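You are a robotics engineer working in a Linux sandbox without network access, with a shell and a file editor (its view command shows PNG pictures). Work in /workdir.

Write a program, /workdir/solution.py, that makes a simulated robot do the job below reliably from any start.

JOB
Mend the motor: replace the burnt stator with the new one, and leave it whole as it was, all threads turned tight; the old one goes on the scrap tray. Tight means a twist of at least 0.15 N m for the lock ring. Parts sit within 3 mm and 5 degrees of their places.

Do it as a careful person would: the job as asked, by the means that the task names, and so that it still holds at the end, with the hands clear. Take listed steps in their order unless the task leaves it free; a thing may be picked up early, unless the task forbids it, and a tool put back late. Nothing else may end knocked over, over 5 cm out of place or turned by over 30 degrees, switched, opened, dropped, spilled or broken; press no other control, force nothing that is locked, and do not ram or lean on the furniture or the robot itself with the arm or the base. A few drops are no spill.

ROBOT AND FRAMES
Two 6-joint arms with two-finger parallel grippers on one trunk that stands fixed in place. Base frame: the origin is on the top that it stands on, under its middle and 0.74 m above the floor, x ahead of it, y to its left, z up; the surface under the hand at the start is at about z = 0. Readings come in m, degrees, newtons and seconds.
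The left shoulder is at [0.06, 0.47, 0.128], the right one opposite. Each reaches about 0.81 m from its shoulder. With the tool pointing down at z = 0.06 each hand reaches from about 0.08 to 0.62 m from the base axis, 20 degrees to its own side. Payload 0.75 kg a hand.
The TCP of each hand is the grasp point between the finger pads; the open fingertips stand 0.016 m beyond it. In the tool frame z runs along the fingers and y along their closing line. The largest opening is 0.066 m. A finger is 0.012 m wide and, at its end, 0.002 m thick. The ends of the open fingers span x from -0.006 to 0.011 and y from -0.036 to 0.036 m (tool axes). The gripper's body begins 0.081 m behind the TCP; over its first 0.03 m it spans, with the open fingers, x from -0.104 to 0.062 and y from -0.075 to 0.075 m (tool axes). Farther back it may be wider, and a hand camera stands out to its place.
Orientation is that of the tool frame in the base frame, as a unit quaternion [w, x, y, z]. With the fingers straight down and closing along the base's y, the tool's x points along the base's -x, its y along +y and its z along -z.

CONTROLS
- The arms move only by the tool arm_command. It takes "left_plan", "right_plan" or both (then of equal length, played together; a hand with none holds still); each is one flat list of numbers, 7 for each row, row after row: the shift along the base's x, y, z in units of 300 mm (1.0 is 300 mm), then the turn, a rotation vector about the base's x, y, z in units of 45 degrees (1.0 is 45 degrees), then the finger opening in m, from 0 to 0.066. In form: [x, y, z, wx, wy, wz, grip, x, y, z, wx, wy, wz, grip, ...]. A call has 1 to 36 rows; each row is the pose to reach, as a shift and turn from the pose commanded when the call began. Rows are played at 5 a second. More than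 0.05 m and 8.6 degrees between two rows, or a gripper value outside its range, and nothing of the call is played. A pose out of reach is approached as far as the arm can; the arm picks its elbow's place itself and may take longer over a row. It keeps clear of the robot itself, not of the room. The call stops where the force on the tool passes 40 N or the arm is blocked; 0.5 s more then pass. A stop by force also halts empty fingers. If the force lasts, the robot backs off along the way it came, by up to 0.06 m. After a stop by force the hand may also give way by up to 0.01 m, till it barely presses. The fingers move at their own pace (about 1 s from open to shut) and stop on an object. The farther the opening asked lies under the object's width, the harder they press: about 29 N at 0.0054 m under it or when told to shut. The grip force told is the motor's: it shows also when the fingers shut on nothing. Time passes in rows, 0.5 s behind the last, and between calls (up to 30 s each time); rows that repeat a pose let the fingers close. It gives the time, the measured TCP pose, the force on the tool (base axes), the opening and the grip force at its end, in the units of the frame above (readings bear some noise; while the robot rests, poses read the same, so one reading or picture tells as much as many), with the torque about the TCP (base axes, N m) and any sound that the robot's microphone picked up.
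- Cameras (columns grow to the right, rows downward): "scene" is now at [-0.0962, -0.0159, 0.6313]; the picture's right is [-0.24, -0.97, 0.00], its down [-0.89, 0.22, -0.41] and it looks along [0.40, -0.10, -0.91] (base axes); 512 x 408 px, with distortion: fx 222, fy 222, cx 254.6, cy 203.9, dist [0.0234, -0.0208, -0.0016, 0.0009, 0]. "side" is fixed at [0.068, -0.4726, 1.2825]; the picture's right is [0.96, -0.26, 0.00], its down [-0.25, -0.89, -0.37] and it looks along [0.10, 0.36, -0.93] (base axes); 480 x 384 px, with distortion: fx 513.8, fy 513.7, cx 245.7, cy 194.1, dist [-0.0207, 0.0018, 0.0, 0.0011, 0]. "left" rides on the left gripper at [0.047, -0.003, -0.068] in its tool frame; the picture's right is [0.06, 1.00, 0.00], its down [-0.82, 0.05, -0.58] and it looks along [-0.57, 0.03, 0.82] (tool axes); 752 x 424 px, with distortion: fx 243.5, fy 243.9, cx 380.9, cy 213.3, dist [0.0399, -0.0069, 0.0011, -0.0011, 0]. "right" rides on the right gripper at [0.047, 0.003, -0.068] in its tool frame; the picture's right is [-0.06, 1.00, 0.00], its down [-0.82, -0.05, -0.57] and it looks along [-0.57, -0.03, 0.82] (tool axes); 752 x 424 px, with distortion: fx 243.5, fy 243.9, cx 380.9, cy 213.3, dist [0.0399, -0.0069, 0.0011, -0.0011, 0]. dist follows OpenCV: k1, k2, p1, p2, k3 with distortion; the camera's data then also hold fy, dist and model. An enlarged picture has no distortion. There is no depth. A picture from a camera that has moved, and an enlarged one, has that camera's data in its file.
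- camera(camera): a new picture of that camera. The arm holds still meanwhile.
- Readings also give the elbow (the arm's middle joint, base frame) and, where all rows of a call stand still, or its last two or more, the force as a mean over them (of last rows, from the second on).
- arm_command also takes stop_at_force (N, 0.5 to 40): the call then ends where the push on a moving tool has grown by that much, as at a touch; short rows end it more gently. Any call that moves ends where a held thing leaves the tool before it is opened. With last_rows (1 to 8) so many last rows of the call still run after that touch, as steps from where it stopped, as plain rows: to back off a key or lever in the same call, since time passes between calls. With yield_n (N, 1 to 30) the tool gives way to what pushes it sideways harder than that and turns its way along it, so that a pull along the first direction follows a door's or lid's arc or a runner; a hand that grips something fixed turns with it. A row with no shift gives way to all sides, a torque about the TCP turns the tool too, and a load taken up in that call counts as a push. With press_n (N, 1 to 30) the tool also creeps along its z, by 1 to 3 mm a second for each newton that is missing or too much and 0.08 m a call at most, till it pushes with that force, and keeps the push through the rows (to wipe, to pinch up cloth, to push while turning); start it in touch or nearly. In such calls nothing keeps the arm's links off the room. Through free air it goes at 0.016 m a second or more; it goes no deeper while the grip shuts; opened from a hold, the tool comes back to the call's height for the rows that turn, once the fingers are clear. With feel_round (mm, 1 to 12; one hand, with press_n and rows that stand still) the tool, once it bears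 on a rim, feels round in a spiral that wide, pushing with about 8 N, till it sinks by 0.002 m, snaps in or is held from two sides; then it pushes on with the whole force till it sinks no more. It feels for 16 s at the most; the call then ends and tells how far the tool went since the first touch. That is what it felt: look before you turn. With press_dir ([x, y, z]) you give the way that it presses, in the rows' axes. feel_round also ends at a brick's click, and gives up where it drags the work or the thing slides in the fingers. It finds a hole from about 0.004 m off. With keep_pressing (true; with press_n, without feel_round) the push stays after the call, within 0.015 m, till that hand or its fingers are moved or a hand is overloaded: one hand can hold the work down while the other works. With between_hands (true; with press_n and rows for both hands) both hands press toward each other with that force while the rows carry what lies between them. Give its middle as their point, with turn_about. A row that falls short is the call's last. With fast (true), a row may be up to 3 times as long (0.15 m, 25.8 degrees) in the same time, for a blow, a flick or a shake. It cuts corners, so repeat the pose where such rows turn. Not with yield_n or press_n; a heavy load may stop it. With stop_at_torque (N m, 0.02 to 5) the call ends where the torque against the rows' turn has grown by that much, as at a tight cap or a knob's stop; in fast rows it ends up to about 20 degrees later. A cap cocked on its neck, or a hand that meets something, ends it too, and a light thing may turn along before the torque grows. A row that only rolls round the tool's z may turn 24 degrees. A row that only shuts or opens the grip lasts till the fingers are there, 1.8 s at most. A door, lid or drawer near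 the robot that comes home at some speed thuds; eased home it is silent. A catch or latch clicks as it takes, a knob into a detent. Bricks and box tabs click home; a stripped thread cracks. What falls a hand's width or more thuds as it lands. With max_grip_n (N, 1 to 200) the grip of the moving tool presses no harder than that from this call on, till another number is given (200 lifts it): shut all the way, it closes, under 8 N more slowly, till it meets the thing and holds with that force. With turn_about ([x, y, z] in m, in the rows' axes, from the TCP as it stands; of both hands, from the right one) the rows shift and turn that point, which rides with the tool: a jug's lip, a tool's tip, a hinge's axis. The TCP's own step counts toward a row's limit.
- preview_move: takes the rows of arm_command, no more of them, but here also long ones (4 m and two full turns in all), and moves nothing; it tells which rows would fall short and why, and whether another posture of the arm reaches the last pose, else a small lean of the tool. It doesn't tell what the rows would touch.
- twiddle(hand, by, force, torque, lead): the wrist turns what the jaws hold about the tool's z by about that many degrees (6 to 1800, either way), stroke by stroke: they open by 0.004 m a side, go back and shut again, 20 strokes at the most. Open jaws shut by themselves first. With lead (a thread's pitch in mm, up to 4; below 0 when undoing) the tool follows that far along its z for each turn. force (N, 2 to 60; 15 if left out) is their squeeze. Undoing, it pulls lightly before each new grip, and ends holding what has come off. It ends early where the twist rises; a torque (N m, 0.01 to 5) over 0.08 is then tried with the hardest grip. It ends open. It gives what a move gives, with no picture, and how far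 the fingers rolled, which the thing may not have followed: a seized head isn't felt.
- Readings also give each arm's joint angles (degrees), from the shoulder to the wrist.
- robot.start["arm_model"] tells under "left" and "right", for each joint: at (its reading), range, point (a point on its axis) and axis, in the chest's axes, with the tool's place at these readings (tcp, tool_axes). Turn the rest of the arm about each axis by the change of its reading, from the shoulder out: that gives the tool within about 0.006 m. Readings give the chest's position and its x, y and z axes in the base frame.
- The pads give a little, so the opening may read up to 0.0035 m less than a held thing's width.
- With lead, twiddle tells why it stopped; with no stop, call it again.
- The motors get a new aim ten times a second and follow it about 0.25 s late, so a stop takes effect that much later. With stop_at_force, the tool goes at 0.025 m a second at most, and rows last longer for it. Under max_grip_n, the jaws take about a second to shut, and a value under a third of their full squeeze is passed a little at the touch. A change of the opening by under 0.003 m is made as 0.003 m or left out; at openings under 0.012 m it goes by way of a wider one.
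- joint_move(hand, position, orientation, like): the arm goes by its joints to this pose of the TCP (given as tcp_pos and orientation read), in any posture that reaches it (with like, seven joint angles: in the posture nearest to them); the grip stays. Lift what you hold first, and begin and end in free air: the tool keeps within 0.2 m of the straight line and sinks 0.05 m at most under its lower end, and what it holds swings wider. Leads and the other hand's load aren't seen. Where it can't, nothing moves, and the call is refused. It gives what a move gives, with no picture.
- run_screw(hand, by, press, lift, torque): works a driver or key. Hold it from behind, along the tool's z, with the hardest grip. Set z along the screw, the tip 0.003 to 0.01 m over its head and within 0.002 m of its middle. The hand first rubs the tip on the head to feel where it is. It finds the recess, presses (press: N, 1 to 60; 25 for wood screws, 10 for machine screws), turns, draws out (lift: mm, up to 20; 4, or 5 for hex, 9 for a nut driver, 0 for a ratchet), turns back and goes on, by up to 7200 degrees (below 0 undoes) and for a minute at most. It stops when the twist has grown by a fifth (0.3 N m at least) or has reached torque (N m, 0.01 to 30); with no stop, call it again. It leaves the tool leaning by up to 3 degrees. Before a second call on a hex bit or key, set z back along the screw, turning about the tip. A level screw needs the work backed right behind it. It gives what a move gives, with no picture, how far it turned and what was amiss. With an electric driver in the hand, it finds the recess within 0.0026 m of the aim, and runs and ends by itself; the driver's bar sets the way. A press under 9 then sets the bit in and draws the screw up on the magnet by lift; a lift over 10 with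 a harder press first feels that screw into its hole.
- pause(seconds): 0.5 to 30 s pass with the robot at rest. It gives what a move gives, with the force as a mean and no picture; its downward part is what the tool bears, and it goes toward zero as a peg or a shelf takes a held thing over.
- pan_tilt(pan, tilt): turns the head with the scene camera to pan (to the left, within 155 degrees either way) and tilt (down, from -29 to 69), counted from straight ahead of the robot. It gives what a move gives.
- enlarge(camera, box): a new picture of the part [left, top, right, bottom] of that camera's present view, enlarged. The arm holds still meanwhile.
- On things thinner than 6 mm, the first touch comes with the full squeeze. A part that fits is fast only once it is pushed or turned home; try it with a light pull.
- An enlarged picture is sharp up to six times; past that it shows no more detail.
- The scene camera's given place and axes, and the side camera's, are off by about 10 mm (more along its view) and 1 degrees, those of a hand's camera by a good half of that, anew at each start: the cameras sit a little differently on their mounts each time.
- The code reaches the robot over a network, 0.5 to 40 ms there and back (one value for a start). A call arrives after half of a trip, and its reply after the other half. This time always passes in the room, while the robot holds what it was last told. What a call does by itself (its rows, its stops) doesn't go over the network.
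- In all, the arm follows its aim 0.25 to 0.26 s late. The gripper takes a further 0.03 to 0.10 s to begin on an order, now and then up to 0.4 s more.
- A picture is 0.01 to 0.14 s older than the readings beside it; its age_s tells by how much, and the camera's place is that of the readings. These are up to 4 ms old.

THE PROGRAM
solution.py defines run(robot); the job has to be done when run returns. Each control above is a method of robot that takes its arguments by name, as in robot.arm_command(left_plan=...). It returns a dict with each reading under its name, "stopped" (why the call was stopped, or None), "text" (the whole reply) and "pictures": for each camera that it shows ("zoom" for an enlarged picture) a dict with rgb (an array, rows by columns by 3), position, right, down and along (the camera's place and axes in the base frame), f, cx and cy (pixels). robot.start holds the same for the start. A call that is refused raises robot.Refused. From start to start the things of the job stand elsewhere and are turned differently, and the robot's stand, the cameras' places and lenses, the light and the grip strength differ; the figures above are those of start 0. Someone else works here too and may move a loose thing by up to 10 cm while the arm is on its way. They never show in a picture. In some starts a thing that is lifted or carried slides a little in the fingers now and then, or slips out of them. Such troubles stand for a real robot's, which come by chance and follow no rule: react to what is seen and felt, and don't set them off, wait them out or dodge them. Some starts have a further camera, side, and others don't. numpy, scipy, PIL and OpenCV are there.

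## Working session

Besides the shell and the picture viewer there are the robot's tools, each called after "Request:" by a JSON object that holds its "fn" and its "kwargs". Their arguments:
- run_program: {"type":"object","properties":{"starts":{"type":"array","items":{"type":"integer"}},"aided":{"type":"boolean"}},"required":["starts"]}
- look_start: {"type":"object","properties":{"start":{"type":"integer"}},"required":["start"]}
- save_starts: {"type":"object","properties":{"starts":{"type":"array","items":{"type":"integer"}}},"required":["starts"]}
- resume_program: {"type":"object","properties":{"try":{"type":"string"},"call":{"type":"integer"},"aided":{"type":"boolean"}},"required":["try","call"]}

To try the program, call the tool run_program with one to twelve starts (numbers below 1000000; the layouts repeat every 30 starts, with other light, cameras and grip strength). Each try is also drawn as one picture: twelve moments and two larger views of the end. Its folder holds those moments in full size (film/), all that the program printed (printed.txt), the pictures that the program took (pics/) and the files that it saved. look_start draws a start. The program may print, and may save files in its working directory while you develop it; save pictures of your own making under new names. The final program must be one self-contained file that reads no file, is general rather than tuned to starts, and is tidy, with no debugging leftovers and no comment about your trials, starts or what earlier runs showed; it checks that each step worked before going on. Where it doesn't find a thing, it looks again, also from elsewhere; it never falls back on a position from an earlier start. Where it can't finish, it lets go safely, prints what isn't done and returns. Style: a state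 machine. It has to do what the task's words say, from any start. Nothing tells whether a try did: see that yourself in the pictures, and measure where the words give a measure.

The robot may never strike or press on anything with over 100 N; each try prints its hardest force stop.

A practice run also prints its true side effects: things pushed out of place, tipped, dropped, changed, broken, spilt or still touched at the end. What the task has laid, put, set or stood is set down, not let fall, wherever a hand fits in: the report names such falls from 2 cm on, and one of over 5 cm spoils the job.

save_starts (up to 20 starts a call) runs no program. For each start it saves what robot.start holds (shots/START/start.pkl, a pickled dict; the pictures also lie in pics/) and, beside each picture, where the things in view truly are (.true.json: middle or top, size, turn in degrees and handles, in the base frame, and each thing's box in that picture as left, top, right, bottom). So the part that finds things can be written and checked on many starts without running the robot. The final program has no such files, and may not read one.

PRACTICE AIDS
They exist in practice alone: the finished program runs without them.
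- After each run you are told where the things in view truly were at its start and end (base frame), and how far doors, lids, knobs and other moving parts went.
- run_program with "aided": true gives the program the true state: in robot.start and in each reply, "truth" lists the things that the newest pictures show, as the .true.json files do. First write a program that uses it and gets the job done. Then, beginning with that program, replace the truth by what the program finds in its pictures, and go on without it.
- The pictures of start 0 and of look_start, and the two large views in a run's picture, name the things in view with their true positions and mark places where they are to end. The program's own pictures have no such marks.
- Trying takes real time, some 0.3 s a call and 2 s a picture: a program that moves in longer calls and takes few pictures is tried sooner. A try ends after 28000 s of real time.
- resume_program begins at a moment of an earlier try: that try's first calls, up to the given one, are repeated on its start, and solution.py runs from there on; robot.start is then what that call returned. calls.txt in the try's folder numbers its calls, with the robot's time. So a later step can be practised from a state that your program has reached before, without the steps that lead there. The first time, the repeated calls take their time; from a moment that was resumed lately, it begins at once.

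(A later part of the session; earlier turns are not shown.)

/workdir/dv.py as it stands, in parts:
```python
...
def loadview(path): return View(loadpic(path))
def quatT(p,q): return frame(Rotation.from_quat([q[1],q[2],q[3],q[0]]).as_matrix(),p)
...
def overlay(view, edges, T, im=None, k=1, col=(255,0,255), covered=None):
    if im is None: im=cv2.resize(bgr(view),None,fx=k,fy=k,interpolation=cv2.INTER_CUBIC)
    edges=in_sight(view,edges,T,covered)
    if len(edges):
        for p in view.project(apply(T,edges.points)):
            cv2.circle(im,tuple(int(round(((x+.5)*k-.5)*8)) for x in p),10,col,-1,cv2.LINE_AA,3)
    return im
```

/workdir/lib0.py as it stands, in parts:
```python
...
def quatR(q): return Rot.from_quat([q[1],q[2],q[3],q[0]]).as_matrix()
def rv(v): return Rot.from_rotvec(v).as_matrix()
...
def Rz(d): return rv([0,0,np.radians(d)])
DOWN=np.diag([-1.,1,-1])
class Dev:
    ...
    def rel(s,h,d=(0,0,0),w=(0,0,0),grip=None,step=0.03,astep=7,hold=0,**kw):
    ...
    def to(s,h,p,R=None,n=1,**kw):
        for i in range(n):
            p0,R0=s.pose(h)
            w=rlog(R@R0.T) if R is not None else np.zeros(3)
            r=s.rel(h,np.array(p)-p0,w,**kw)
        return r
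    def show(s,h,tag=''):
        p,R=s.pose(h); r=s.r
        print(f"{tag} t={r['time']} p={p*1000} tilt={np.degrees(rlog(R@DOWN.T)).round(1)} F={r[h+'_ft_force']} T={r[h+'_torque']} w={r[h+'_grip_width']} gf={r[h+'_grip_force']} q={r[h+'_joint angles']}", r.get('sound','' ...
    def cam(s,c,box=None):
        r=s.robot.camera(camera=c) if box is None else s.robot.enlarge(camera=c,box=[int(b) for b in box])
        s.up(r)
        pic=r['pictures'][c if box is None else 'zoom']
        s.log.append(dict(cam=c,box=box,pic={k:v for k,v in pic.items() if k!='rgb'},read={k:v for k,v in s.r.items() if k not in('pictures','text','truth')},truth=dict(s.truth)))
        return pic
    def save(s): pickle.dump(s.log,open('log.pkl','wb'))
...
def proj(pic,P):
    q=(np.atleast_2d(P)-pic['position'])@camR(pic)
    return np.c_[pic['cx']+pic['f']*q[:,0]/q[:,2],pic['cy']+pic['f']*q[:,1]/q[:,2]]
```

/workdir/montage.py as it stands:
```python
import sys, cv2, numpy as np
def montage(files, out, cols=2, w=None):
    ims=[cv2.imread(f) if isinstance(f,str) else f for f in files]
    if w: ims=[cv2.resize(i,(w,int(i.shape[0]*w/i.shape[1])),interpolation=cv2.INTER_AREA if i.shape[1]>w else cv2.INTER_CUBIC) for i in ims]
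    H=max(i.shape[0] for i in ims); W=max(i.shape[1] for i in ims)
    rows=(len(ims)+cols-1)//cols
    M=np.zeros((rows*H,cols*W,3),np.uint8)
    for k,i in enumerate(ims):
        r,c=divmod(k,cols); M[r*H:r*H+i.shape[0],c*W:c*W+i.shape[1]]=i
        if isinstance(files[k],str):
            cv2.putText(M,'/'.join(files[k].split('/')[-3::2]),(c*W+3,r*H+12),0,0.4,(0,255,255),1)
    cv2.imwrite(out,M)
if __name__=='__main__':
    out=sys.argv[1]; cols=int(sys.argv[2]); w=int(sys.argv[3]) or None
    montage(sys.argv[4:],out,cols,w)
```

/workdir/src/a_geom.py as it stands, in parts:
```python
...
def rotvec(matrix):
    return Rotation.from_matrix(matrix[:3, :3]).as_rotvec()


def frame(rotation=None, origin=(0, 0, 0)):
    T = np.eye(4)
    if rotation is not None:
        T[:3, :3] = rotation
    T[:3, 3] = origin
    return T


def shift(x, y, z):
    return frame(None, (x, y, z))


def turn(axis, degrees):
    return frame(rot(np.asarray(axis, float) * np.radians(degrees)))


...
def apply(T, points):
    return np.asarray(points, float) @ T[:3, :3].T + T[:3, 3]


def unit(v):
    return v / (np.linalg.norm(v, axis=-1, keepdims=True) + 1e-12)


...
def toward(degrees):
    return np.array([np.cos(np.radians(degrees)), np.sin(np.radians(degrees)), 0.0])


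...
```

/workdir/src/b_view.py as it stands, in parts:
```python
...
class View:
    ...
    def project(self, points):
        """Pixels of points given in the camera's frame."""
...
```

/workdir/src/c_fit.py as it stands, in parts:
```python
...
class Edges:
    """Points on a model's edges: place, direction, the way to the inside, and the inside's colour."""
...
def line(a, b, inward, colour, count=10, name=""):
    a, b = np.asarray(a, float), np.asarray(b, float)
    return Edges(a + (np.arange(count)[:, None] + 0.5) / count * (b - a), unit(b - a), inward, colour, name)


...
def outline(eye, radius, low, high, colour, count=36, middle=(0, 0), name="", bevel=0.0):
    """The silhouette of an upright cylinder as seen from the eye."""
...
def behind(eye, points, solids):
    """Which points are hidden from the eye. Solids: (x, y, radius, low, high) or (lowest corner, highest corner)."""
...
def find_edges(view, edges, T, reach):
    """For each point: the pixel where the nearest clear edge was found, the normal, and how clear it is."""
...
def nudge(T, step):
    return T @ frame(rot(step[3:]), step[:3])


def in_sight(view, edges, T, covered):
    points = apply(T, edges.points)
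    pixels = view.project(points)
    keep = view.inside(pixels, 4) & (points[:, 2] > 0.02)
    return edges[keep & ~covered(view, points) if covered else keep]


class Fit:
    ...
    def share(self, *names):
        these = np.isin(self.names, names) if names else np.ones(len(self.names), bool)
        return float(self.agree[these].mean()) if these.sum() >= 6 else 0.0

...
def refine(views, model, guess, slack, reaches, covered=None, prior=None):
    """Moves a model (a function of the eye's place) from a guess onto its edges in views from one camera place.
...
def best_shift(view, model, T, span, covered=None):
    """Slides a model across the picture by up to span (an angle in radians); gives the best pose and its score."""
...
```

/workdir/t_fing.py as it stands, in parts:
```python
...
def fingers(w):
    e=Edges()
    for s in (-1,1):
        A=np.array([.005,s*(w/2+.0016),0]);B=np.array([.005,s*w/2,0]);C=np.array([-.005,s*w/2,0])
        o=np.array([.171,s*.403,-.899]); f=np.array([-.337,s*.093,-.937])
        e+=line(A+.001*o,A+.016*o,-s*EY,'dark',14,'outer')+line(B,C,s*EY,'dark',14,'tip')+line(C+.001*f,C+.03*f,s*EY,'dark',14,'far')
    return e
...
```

View /workdir/v/a.png

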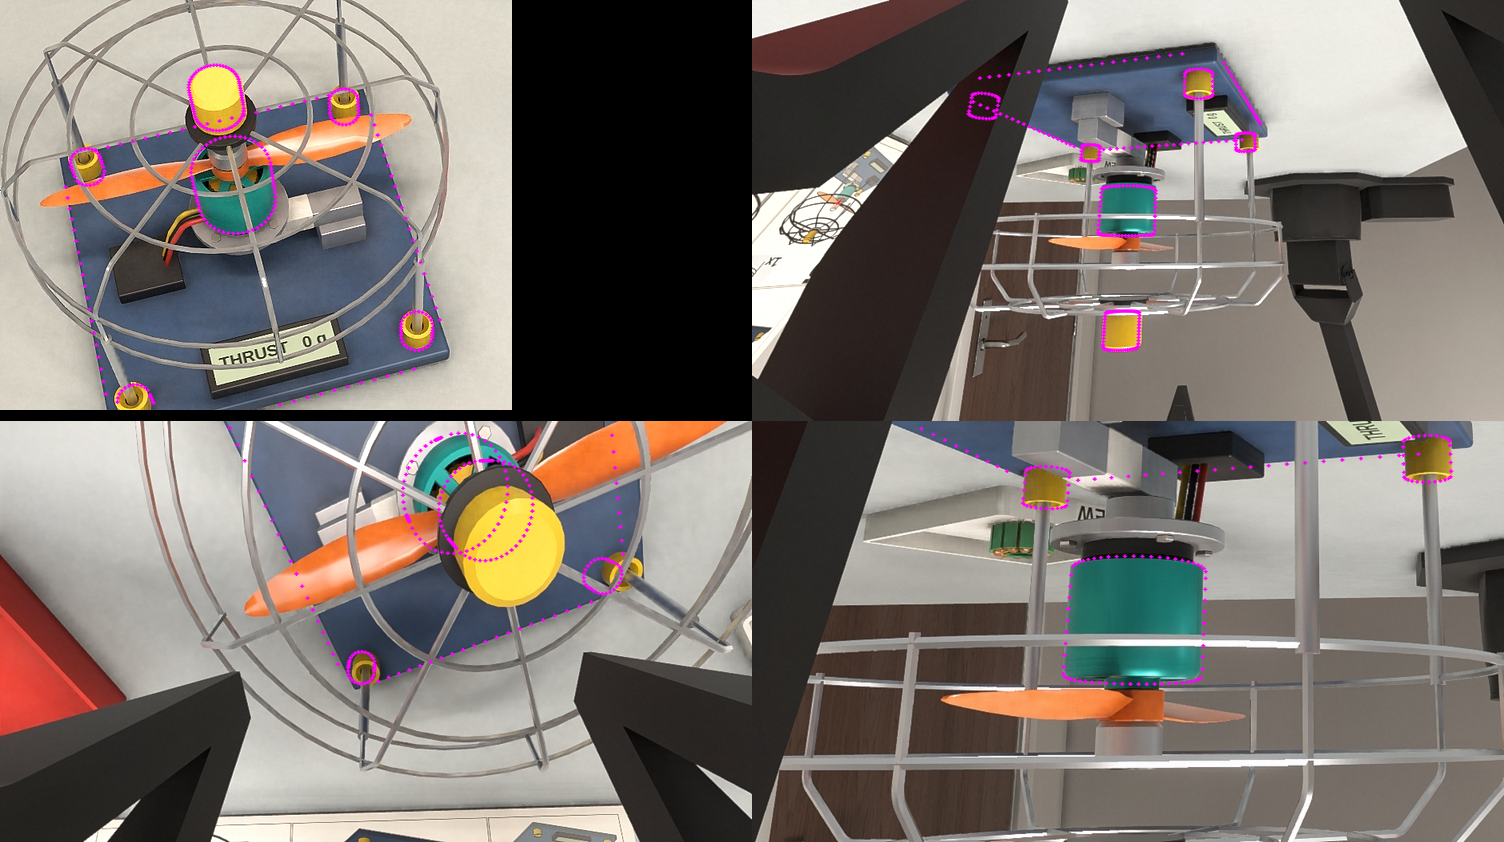

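```bash
cd /workdir; cat > e.py <<'EOF'
def run(robot):
    D=Dev(robot)
    c=np.array(D.truth['thrust stand']['centre']); c[2]=0
    D.to('left',[0.25,0.3,0.25],DOWN)
    h='right'
    D.to(h,[.2,-.25,.25],DOWN); D.cam(h,[270,110,520,251])
    def look(z=0.05,s=110):
        p=D.cam(h); u,v=proj(p,c+[0,0,z])[0]
        u=np.clip(u,s*1.77+1,751-s*1.77); v=np.clip(v,s+1,423-s)
        D.cam(h,[u-s*1.77,v-s,u+s*1.77,v+s])
    for yaw,back,z,tilt in [(20,.1,.22,0),(60,.1,.22,0),(100,.1,.22,0),(140,.09,.22,0),(100,.16,.12,20),(70,.16,.08,30),(130,.16,.08,30),(90,.1,.22,0),(90,.0,.21,0)]:
        Rt=Rz(yaw)@rv([0,-np.radians(tilt),0])@DOWN
        D.to(h,c-Rz(yaw)@[back,0,0]+[0,0,z],Rt,n=2); D.show(h); look()
    for k in range(6):
        D.rel(h,w=quatR(D.r[h+'_orientation'])[:,2]*np.radians(30 if k<4 else -60)); D.show(h); D.cam(h)
    D.save()
EOF
cat lib0.py e.py > solution.py
```

```text
(no output)
```

Request:
{"fn": "run_program", "kwargs": {"starts": [19], "aided": true}}

```text
start 19: the program ran to its end; ended at 38 s after 51 calls; force stops 0; side effects: none; picture: runs/005_start19/film.png
truly, at the start (base frame, m): thrust stand middle [0.227, -0.067, 0.043], turned -73.0 degrees; new stator middle [0.285, 0.229, 0.012], turned -95.0 degrees; lock ring middle [0.227, -0.067, 0.08], turned -73.0 degrees; propeller rotor middle [0.227, -0.067, 0.087], turned -73.0 degrees; wire guard middle [0.227, -0.067, 0.085], turned -73.0 degrees; burnt stator middle [0.227, -0.067, 0.069], turned -73.0 degrees; scrap tray top [0.293, -0.324, 0.004], turned -94.0 degrees; motor leaflet middle [0.503, -0.083, 0.133], turned -96.0 degrees; spares tray middle [0.285, 0.229, 0.007], turned -95.0 degrees; scrap tray middle [0.293, -0.324, 0.014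], turned -94.0 degrees
truly, at the end (base frame, m): thrust stand middle [0.227, -0.067, 0.043], turned -73.0 degrees; new stator middle [0.285, 0.229, 0.012], turned -95.0 degrees; lock ring middle [0.227, -0.067, 0.08], turned -73.0 degrees; propeller rotor middle [0.227, -0.067, 0.087], turned -73.0 degrees; wire guard middle [0.227, -0.067, 0.085], turned -73.0 degrees; burnt stator middle [0.227, -0.067, 0.069], turned -73.0 degrees; scrap tray top [0.293, -0.324, 0.004], turned -94.0 degrees; spares tray middle [0.285, 0.229, 0.007], turned -95.0 degrees; motor leaflet middle [0.503, -0.083, 0.133], turned -96.0 degrees; scrap tray middle [0.293, -0.324, 0.014], turned -94.0 degrees
 t=6.2 p=[ 144.2 -127.5  223.1] tilt=[-0.5 -0.1 17. ] F=[-0.6, -5.7, -3.6] T=[0.0, -0.06, -0.07] w=0.0661 gf=0.1 q=[76.3, -1.0, 0.0, 92.2, -0.2, 89.2, 59.3] 
 t=8.8 p=[ 175.9 -152.4  221.4] tilt=[ 0.1  0.4 60.5] F=[1.8, 5.9, 2.4] T=[0.04, 0.03, -0.01] w=0.0661 gf=0.1 q=[69.8, -3.9, 0.0, 95.9, 0.3, 88.2, 9.2] 
 t=11.3 p=[ 246.1 -166.9  220.1] tilt=[ 0.3  0.3 99.8] F=[-2.9, -5.9, -2.4] T=[0.02, 0.05, -0.05] w=0.0661 gf=0.1 q=[58.3, -0.6, 0.0, 92.3, 0.2, 88.5, -41.6] 
 t=13.8 p=[ 296.1 -124.5  220.4] tilt=[  0.3   0.3 140.5] F=[-4.5, -6.6, -3.1] T=[0.08, 0.02, 0.06] w=0.0661 gf=0.1 q=[55.6, 11.8, 0.0, 76.2, 0.1, 92.3, -84.9] 
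 t=16.5 p=[ 254.2 -224.5  119.5] tilt=[ 17.4 -14.9  98.3] F=[3.3, 3.9, 0.6] T=[-0.08, 0.02, 0.0] w=0.0661 gf=0.1 q=[40.9, -11.3, 0.0, 126.3, 20.8, 55.9, -69.1] 
 t=18.8 p=[ 170.2 -217.9   79.7] tilt=[ 18.4 -26.3  68.6] F=[1.2, 4.6, 0.5] T=[-0.08, 0.05, -0.05] w=0.0661 gf=0.0 q=[64.3, -24.4, 0.0, 149.7, 6.8, 24.9, -11.4] 
 t=21.9 p=[ 331.5 -191.6   80. ] tilt=[ 34.1 -15.6 126.6] F=[-4.7, -3.2, 0.2] T=[0.0, 0.05, -0.02] w=0.0661 gf=0.1 q=[31.0, 14.6, 0.0, 105.6, 32.1, 68.6, -113.5] 
 t=24.8 p=[ 228.4 -163.4  221.5] tilt=[-0.1  0.  90.2] F=[4.4, 4.9, 2.6] T=[-0.07, -0.01, 0.05] w=0.0661 gf=0.0 q=[61.3, -1.8, 0.0, 93.5, -0.2, 88.4, -28.9] 
 t=26.9 p=[227.4 -68.1 210.2] tilt=[-0.1 -0.1 89.8] F=[-2.4, -7.8, -4.6] T=[0.1, -0.03, 0.05] w=0.0661 gf=0.0 q=[67.4, 15.1, 0.0, 73.4, -0.1, 91.5, -22.5] 
 t=28.5 p=[227.6 -66.6 209.6] tilt=[-0.8 -0.5 60. ] F=[-1.5, -4.8, -2.6] T=[-0.03, 0.04, 0.07] w=0.0661 gf=0.1 q=[67.9, 15.5, 0.0, 73.0, -0.9, 91.7, 7.8] 
 t=30.1 p=[227.4 -66.2 210.6] tilt=[-1.4 -0.9 29.9] F=[-1.8, -8.4, -2.4] T=[0.0, -0.01, 0.11] w=0.0661 gf=0.0 q=[68.2, 15.8, 0.0, 72.3, -1.5, 92.4, 38.1] 
 t=31.7 p=[227.8 -66.  210.9] tilt=[-1.4 -2.2 -0.2] F=[-2.1, -6.3, -2.9] T=[-0.01, 0.04, 0.07] w=0.0661 gf=0.1 q=[68.6, 15.9, 0.0, 72.2, -2.5, 92.4, 68.6] 
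 t=33.2 p=[227.9 -65.8 210.8] tilt=[ -0.8  -2.9 -30. ] F=[-1.2, -5.7, -1.4] T=[-0.06, 0.08, 0.03] w=0.0661 gf=0.0 q=[68.8, 16.0, 0.0, 72.0, -2.9, 92.5, 98.6] 
 t=35.6 p=[223.9 -65.2 210.3] tilt=[-2.2 -1.  29.5] F=[-4.2, -6.9, -3.1] T=[0.04, -0.09, -0.04] w=0.0661 gf=0.1 q=[68.9, 16.2, 0.0, 71.7, -2.0, 93.2, 39.1] 
 t=37.9 p=[223.9 -63.9 210.3] tilt=[-1.8  1.5 89.8] F=[-1.4, -2.0, -0.9] T=[-0.05, -0.02, -0.07] w=0.0661 gf=0.0 q=[68.4, 17.0, 0.0, 70.7, -0.9, 94.2, -21.5]
```

```bash
cd /workdir; R=$(ls -d runs/* | tail -1); python3 montage.py v/a.png 3 500 $(ls $R/pics/*zoom.png | tail -9)
```

```text
(no output)
```

View /workdir/v/a.png

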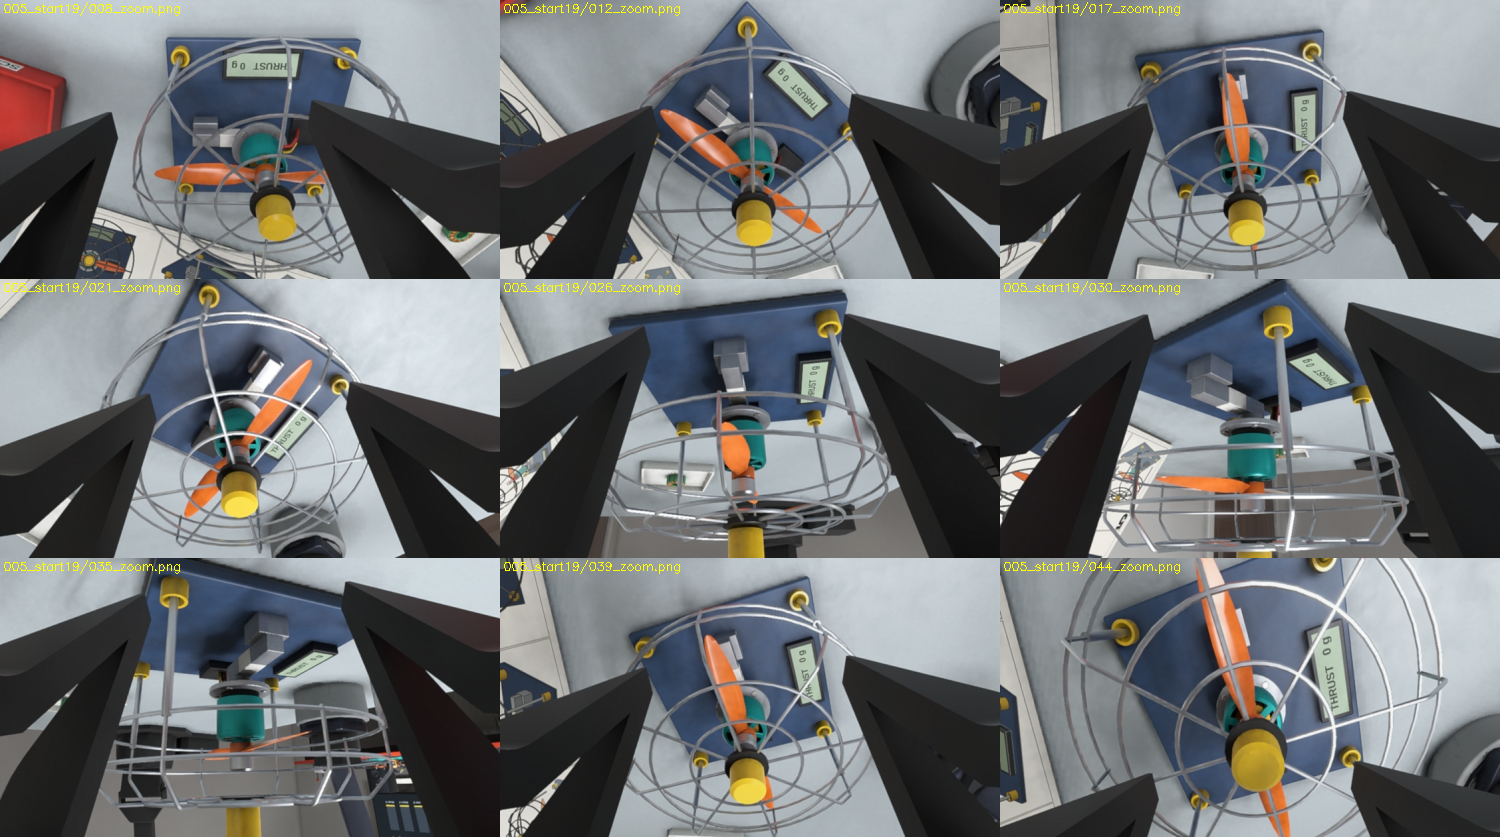

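```bash
cd /workdir; cat >> dv.py <<'EOF'
from scipy.optimize import least_squares
def bundle(obs, make, p0, free, rounds=(5,3,3), verbose=True):
    """obs: list of dict(views,T,cov); make(p)->model(eye)."""
    p=dict(p0)
    for reach in rounds:
        data=[]
        for o in obs:
            eye=inv(o['T'])[:3,3]; mk=o.get('make',make)
            e=mk(p)(eye); e.idx=np.arange(len(e))
            for v in o['views']:
                part=in_sight(v,e,o['T'],o.get('cov'))
                if len(part)==0: continue
                at,n,cl=find_edges(v,part,o['T'],max(2.5,reach*.001*v.focal[0]))
                data.append((o,eye,v,part.idx,at,n,cl,len(e),part.name))
        def res(pp,Ts):
            out=[]
            for o,eye,v,idx,at,n,cl,N,_ in data:
                e=o.get('make',make)(pp)(eye)
                if len(e)!=N: out.append(None); continue
                out.append(((v.project(apply(Ts[id(o)],e.points[idx]))-at)*n).sum(1))
            return out
        Ts={id(o):o['T'] for o in obs}
        r0=res(p,Ts); off=np.cumsum([0]+[len(r) for r in r0]); J=np.zeros((off[-1],len(free)+6*len(obs)))
        for k,name in enumerate(free):
            pp=dict(p); pp[name]+=1e-7
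            for i,r in enumerate(res(pp,Ts)):
                if r is not None: J[off[i]:off[i+1],k]=(r-r0[i])/1e-7
        oi={id(o):i for i,o in enumerate(obs)}
        for k in range(6):
            for i,r in enumerate(res(p,{a:nudge(T,1e-6*np.eye(6)[k]) for a,T in Ts.items()})):
                J[off[i]:off[i+1],len(free)+6*oi[id(data[i][0])]+k]=(r-r0[i])/1e-6
        r=np.concatenate(r0); cl=np.concatenate([d[6] for d in data]); x=np.zeros(J.shape[1])
        reg=np.r_[np.full(len(free),1/.003**2),np.concatenate([1/np.array(o.get('sig',[.02]*3+[.1]*3))**2 for o in obs])]
        for s in (3,2,1.2,.8,.8):
            w=cl/(1+((r+J@x)/s)**2)**2
            H=J.T@(J*w[:,None])+np.diag(reg); x=-np.linalg.solve(H,J.T@(w*r))
        for k,name in enumerate(free): p[name]+=x[k]
        for i,o in enumerate(obs): o['T']=nudge(o['T'],x[len(free)+6*i:][:6])
    sd=np.sqrt(np.diag(np.linalg.inv(H))); rr=r+J@x; names=np.concatenate([d[8] for d in data])
    if verbose:
        print({n:f'{p[n]*1000:.2f}+-{sd[k]*1000:.2f}' for k,n in enumerate(free)})
        print({str(n):(round(float(((np.abs(rr)<1.5)&(cl>.3))[names==n].mean()),2),round(float(np.median(np.abs(rr[names==n]))),2)) for n in np.unique(names)})
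    return p
def loadlog(run):
    L=pickle.load(open(run+'/log.pkl','rb')); fs=[f for f in sorted(glob.glob(run+'/pics/*.png')) if '/000_' not in f]
    assert len(fs)==len(L),(len(fs),len(L))
    for l,f in zip(L,fs): l['view']=loadview(f); l['file']=f
    return L
EOF
cat > src/d_fingers.py <<'EOF'

# ---------------------------------------------------------------- the fingers (tool frame)

TIP = np.array([0.0025, 0.0, 0.016])
FINGER_BACK = np.array([0.171, 0.403, -0.899])
FINGER_FAR = np.array([-0.337, 0.093, -0.937])


def finger_corners(opening, side):
    flip = np.array([1, side, 1])
    inner = TIP + (0.005, side * opening / 2, 0)
    return inner + (0, side * 0.0016, 0), inner, inner - 0.01 * EX, FINGER_BACK * flip, FINGER_FAR * flip


def finger_edges(opening):
    edges = Edges()
    for side in (-1, 1):
        outer, inner, far, back, down = finger_corners(opening, side)
        edges += line(outer + 0.001 * back, outer + 0.016 * back, -side * EY, "dark", 14, "finger")
        edges += line(inner, far, side * EY, "dark", 14, "finger")
        edges += line(far + 0.001 * down, far + 0.03 * down, side * EY, "dark", 14, "finger")
    return edges


def finger_cover(tool_in_camera, opening):
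    """A test of which points (camera frame) lie behind the fingers."""
    shapes = []
    for side in (-1, 1):
        outer, inner, far, back, down = finger_corners(opening - 0.0008, side)
        outer, inner, bulge = outer + 0.0005 * EZ, inner + 0.0005 * EZ, outer + 0.036 * back + 0.002 * EX
        corners = apply(tool_in_camera, [inner, outer, bulge, bulge + side * 0.2 * EY,
                                         far + 0.08 * down + side * 0.3 * EY, far + 0.08 * down, far])
        shapes.append((corners[:, :2] / corners[:, 2:]).astype(np.float32))

    def covered(view, points):
        spots = (points[:, :2] / np.maximum(points[:, 2:], 1e-3)).tolist()
        return np.array([any(cv2.pointPolygonTest(s, p, False) >= 0 for s in shapes) for p in spots], bool)

    return covered


def find_fingers(views, guess, opening):
    """The tool's frame in its camera's frame."""
    def model(eye):
        return finger_edges(opening)

    tries = [best_shift(views[0], model, shift(0, 0, depth * MM) @ guess, 0.2) for depth in range(-21, 22, 7)]
    fits = [refine(views, model, pose, [0.02] * 3 + [0.4] * 3, [25, 12, 6, 4], prior=guess)
            for pose, _ in sorted(tries, key=lambda t: -t[1])[:3]]
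    return max(fits, key=Fit.share)

EOF
cat > t_geo.py <<'EOF'
exec(open('dv.py').read())
L=loadlog('runs/005_start19')
S=shift(.227,-.067,0)@turn(EZ,-73)
def tool(l,h='right'): return quatT(l['read'][h+'_tcp_pos'],l['read'][h+'_orientation'])
ff=find_fingers([L[0]['view']],inv(L[0]['view'].pose)@tool(L[0]),.0659); print(ff.share(),inv(ff.pose))
cov=finger_cover(ff.pose,.0659)
def stand(p):
    h,t,s=p['h'],p['t'],p['s']
    solids=[(0,0,.019,.06,.09),(0,0,.016,.13,.138),(0,0,.011,.138,.157),(0,0,.025,.05,.054)]
    def m(eye):
        e=Edges()
        for k in range(4):
            o=toward(90*k); a=toward(90*k+90)
            if eye@o<h+0.1*eye[2]: e+=line(h*o-.075*a+t*EZ,h*o+.075*a+t*EZ,-o,'blue',20,'plate')
            else: e+=line(h*o-.075*a+p['b']*EZ,h*o+.075*a+p['b']*EZ,EZ,'blue',20,'platelow')
            c=s*(o+a)
            e+=outline(eye,p['sr'],p['sb'],p['sz'],'yellow',24,c[:2],'socket')
        e+=outline(eye,p['kr'],p['kb'],p['kt'],'yellow',48,name='knob',bevel=p['kv'])
        e+=outline(eye,p['br'],p['bb'],p['bt'],'teal',48,name='bell',bevel=p['bv'])
        return e[~behind(eye,e.points,solids)]
    return m
p=dict(h=.086,t=.011,b=.004,s=.072,sr=.008,sb=.012,sz=.023,kr=.011,kb=.138,kt=.158,kv=.001,br=.019,bb=.06,bt=.09,bv=.001)
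obs=[];i=1
while i<len(L):
    vs=[L[i]['view']]
    l=L[i]; i+=1
    if i<len(L) and L[i]['box'] is not None: vs.append(L[i]['view']); i+=1
    g=ff.pose@inv(tool(l))@S; m=stand(p)
    c=[]
    for roll in (-4,0,4):
        for k in (.92,1,1.08):
            g1=turn(unit(g[:3,3]),roll)@g; g1[:3,3]*=k
            c.append(best_shift(vs[0],m,g1,.17,cov))
    fits=[refine(vs,m,a,[.03]*3+[5]*3,[40,25,15,8,5],cov,prior=g) for a,_ in sorted(c,key=lambda t:-t[1])[:3]]
    f=max(fits,key=Fit.share)
    obs.append(dict(views=vs,T=f.pose,cov=cov,l=l)); print(round(f.share(),2),end=' ')
good=obs
p=bundle(good,stand,p,[k for k in p if k not in('h','kt')],rounds=(10,8,5,4,3,3))
pickle.dump((p,[(o['T'],o['l']['read']) for o in obs],ff.pose),open('geo19.pkl','wb'))
for o in obs:
    true=S@inv(o['T'])@ff.pose; rd=tool(o['l']); print((true[:3,3]-rd[:3,3])*1000,np.degrees(rotvec(true@inv(rd))).round(2),o['l']['read']['right_joint angles'])
montage([overlay(o['views'][-1],stand(p)(inv(o['T'])[:3,3]),o['T'],covered=cov) for o in [obs[k] for k in(0,4,5,8)]],'v/a.png',2)
EOF
time python3 t_geo.py
```

```text
1.0 [[-0.0636 -0.8184 -0.5711  0.0504]
 [ 0.998  -0.0514 -0.0375  0.0018]
 [ 0.0013 -0.5723  0.82   -0.0795]
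 [ 0.      0.      0.      1.    ]]
0.67 0.73 0.71 0.72 0.75 0.79 0.7 0.71 0.67 0.65 0.69 0.67 0.65 0.66 0.69 {'t': '10.22+-0.28', 'b': '3.30+-0.39', 's': '72.56+-0.05', 'sr': '8.41+-0.03', 'sb': '12.93+-0.32', 'sz': '22.54+-0.33', 'kr': '11.67+-0.04', 'kb': '132.21+-3.00', 'kv': '4.48+-0.65', 'br': '16.66+-1.37', 'bb': '57.61+-0.47', 'bt': '89.55+-3.00', 'bv': '1.25+-2.50'}
{'bell': (0.8, 0.59), 'knob': (0.78, 0.43), 'plate': (0.78, 0.29), 'platelow': (0.87, 0.39), 'socket': (0.89, 0.44)}
[ 1.5791 -8.9955 -1.2218] [-1.13  1.02  3.65] [76.3, -1.0, 0.0, 92.2, -0.2, 89.2, 59.3]
[ 2.4221 -9.6008 -2.4118] [-0.74  1.25  3.62] [69.8, -3.9, 0.0, 95.9, 0.3, 88.2, 9.2]
[ 4.0198 -9.1945 -1.6996] [-0.66  1.77  3.79] [58.3, -0.6, 0.0, 92.3, 0.2, 88.5, -41.6]
[ 5.3332 -6.6406 -1.9   ] [-1.02  2.01  3.84] [55.6, 11.8, 0.0, 76.2, 0.1, 92.3, -84.9]
[ 2.6036 -5.5338 -0.6112] [-0.29  0.76  3.79] [40.9, -11.3, 0.0, 126.3, 20.8, 55.9, -69.1]
[  3.6301 -10.0201  -1.8483] [-2.26  0.22  2.86] [64.3, -24.4, 0.0, 149.7, 6.8, 24.9, -11.4]
[ 3.0184 -1.5155 -0.0251] [1.22 0.53 3.76] [31.0, 14.6, 0.0, 105.6, 32.1, 68.6, -113.5]
[  3.5835 -10.2253  -1.9725] [-0.61  1.68  3.73] [61.3, -1.8, 0.0, 93.5, -0.2, 88.4, -28.9]
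[ 2.076  -7.554  -0.7122] [-1.28  1.27  3.79] [67.4, 15.1, 0.0, 73.4, -0.1, 91.5, -22.5]
[ 1.7101 -5.6553 -0.0852] [-1.73  1.33  3.79] [67.9, 15.5, 0.0, 73.0, -0.9, 91.7, 7.8]
[ 0.9707 -5.5539 -0.0731] [-1.45  1.15  3.77] [68.2, 15.8, 0.0, 72.3, -1.5, 92.4, 38.1]
[ 1.9433 -8.2628 -0.3627] [-0.69  1.29  3.89] [68.6, 15.9, 0.0, 72.2, -2.5, 92.4, 68.6]
[ 1.8877 -7.3783 -0.4563] [-0.95  1.08  3.88] [68.8, 16.0, 0.0, 72.0, -2.9, 92.5, 98.6]
[ 3.3479 -8.4141 -0.2184] [-0.72  1.76  3.92] [68.9, 16.2, 0.0, 71.7, -2.0, 93.2, 39.1]
[ 0.9887 -6.6773 -0.3533] [-1.57  1.    3.78] [68.4, 17.0, 0.0, 70.7, -0.9, 94.2, -21.5]
real	0m14.095s
user	0m14.755s
sys	0m0.734s
```

View /workdir/v/a.png

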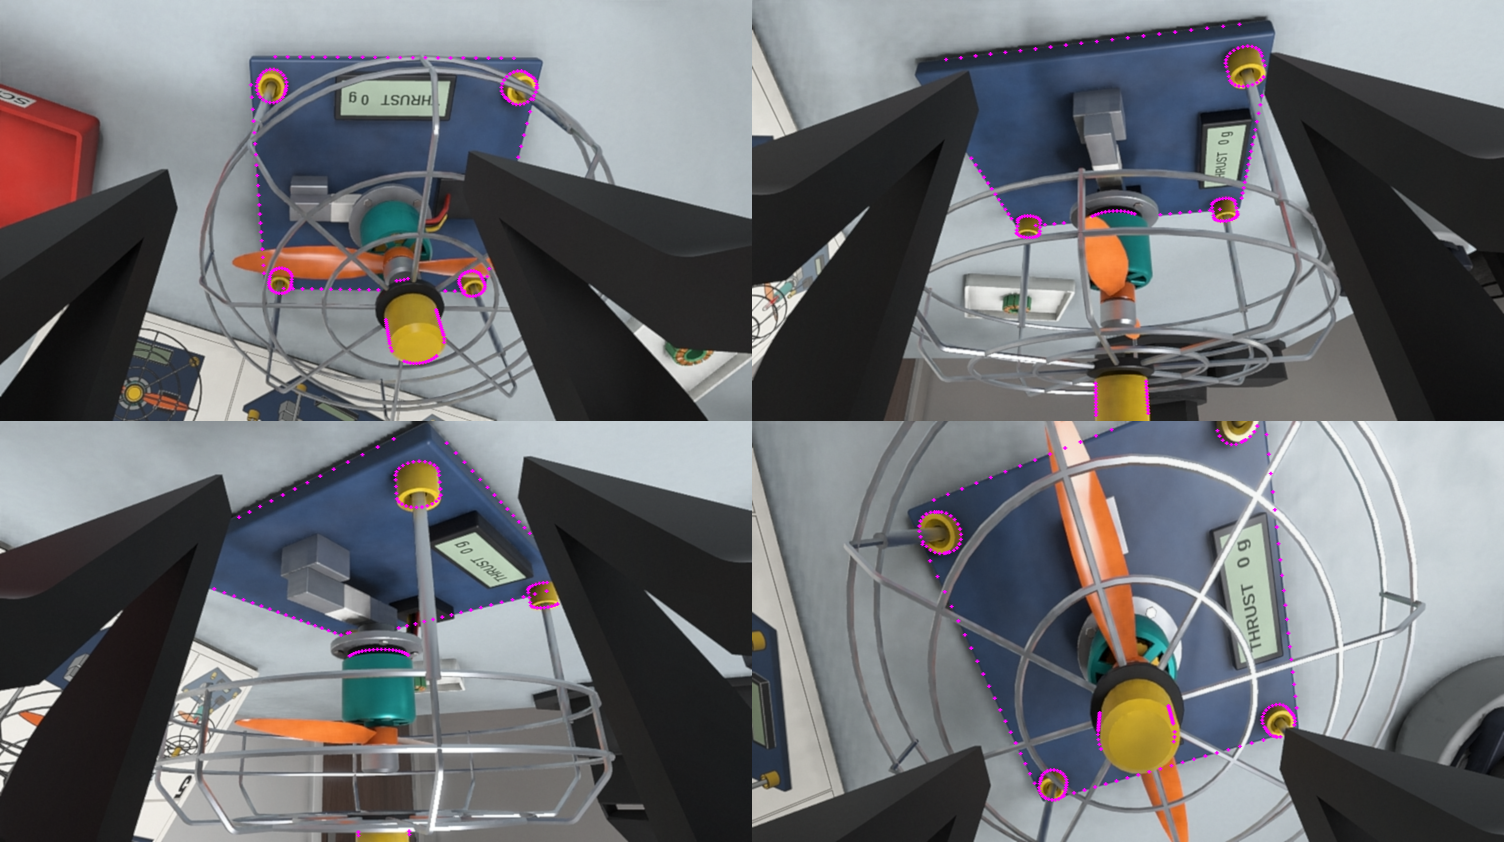

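```bash
cd /workdir; sed -i 's/solids=\[.*/solids=[(0,0,.017,.061,.088),(0,0,.016,.132,.136),(0,0,.010,.138,.156),(0,0,.025,.051,.053)]/; s/^p=dict.*/p=dict(h=.086,t=.0115,b=.004,s=.0725,sr=.0084,sb=.012,sz=.023,kr=.0117,kb=.137,kt=.158,kv=.001,br=.019,bb=.06,bt=.09,bv=.001)/; s/^for o in obs:$/for o in obs[-7:]:/' t_geo.py; python3 t_geo.py | tail -10
```

```text
 [ 0.      0.      0.      1.    ]]
0.71 0.8 0.73 0.77 0.72 0.69 0.67 0.69 0.72 0.71 0.76 0.72 0.67 0.72 0.7 {'t': '9.33+-0.23', 'b': '1.89+-0.33', 's': '72.58+-0.05', 'sr': '8.37+-0.03', 'sb': '11.72+-0.26', 'sz': '21.90+-0.26', 'kr': '12.90+-0.04', 'kb': '129.66+-0.48', 'kv': '6.59+-0.35', 'br': '18.19+-0.04', 'bb': '56.50+-0.25', 'bt': '88.58+-0.21', 'bv': '2.69+-0.32'}
{'bell': (0.67, 0.63), 'knob': (0.77, 0.5), 'plate': (0.77, 0.27), 'platelow': (0.88, 0.39), 'socket': (0.89, 0.47)}
[ 3.5237 -7.8921 -1.5859] [-1.18  1.64  3.83] [67.4, 15.1, 0.0, 73.4, -0.1, 91.5, -22.5]
[ 2.6613 -7.9336 -1.381 ] [-1.12  1.55  3.85] [67.9, 15.5, 0.0, 73.0, -0.9, 91.7, 7.8]
[ 1.8525 -7.2321 -1.3299] [-1.    1.34  3.84] [68.2, 15.8, 0.0, 72.3, -1.5, 92.4, 38.1]
[ 1.7022 -6.3601 -1.54  ] [-1.18  1.22  3.8 ] [68.6, 15.9, 0.0, 72.2, -2.5, 92.4, 68.6]
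[ 1.991  -5.5454 -1.7277] [-1.4   1.09  3.76] [68.8, 16.0, 0.0, 72.0, -2.9, 92.5, 98.6]
[ 1.9795 -7.1107 -1.3361] [-1.07  1.45  3.81] [68.9, 16.2, 0.0, 71.7, -2.0, 93.2, 39.1]
[ 3.4963 -8.0025 -1.4436] [-1.19  1.67  3.79] [68.4, 17.0, 0.0, 70.7, -0.9, 94.2, -21.5]
```

```bash
cd /workdir; sed -i "s/not in('h','kt')/not in('h','t','kv','bv')/; s/^montage.*/montage([overlay(o['views'][-1],stand(p)(inv(o['T'])[:3,3]),o['T'],covered=cov,k=2)[y:y+500,x:x+700] for o,x,y in [(obs[k],x,y) for k,x,y in((0,450,300),(5,450,340),(6,400,300),(8,400,330))]],'v\/a.png',2)/" t_geo.py; python3 t_geo.py | tail -9
```

```text
0.71 0.8 0.73 0.77 0.72 0.69 0.67 0.69 0.72 0.71 0.76 0.72 0.67 0.72 0.7 {'b': '4.38+-0.25', 's': '72.54+-0.05', 'sr': '8.37+-0.03', 'sb': '14.04+-0.17', 'sz': '24.22+-0.17', 'kr': '12.74+-0.04', 'kb': '136.72+-0.19', 'kt': '156.61+-0.19', 'br': '18.06+-0.04', 'bb': '59.45+-0.16', 'bt': '90.38+-0.17'}
{'bell': (0.69, 0.68), 'knob': (0.82, 0.54), 'plate': (0.78, 0.28), 'platelow': (0.87, 0.37), 'socket': (0.89, 0.46)}
[ 3.4317 -7.5832  0.6325] [-1.26  1.62  3.83] [67.4, 15.1, 0.0, 73.4, -0.1, 91.5, -22.5]
[ 2.8146 -7.7213  0.9102] [-1.18  1.59  3.85] [67.9, 15.5, 0.0, 73.0, -0.9, 91.7, 7.8]
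[ 2.0949 -7.0845  0.9099] [-1.04  1.4   3.84] [68.2, 15.8, 0.0, 72.3, -1.5, 92.4, 38.1]
[ 1.9815 -6.3103  0.6295] [-1.18  1.29  3.8 ] [68.6, 15.9, 0.0, 72.2, -2.5, 92.4, 68.6]
[ 2.2484 -5.6174  0.5262] [-1.38  1.16  3.76] [68.8, 16.0, 0.0, 72.0, -2.9, 92.5, 98.6]
[ 2.2276 -7.0154  0.9263] [-1.1   1.51  3.82] [68.9, 16.2, 0.0, 71.7, -2.0, 93.2, 39.1]
[ 3.5694 -7.8042  0.8262] [-1.24  1.69  3.8 ] [68.4, 17.0, 0.0, 70.7, -0.9, 94.2, -21.5]
```

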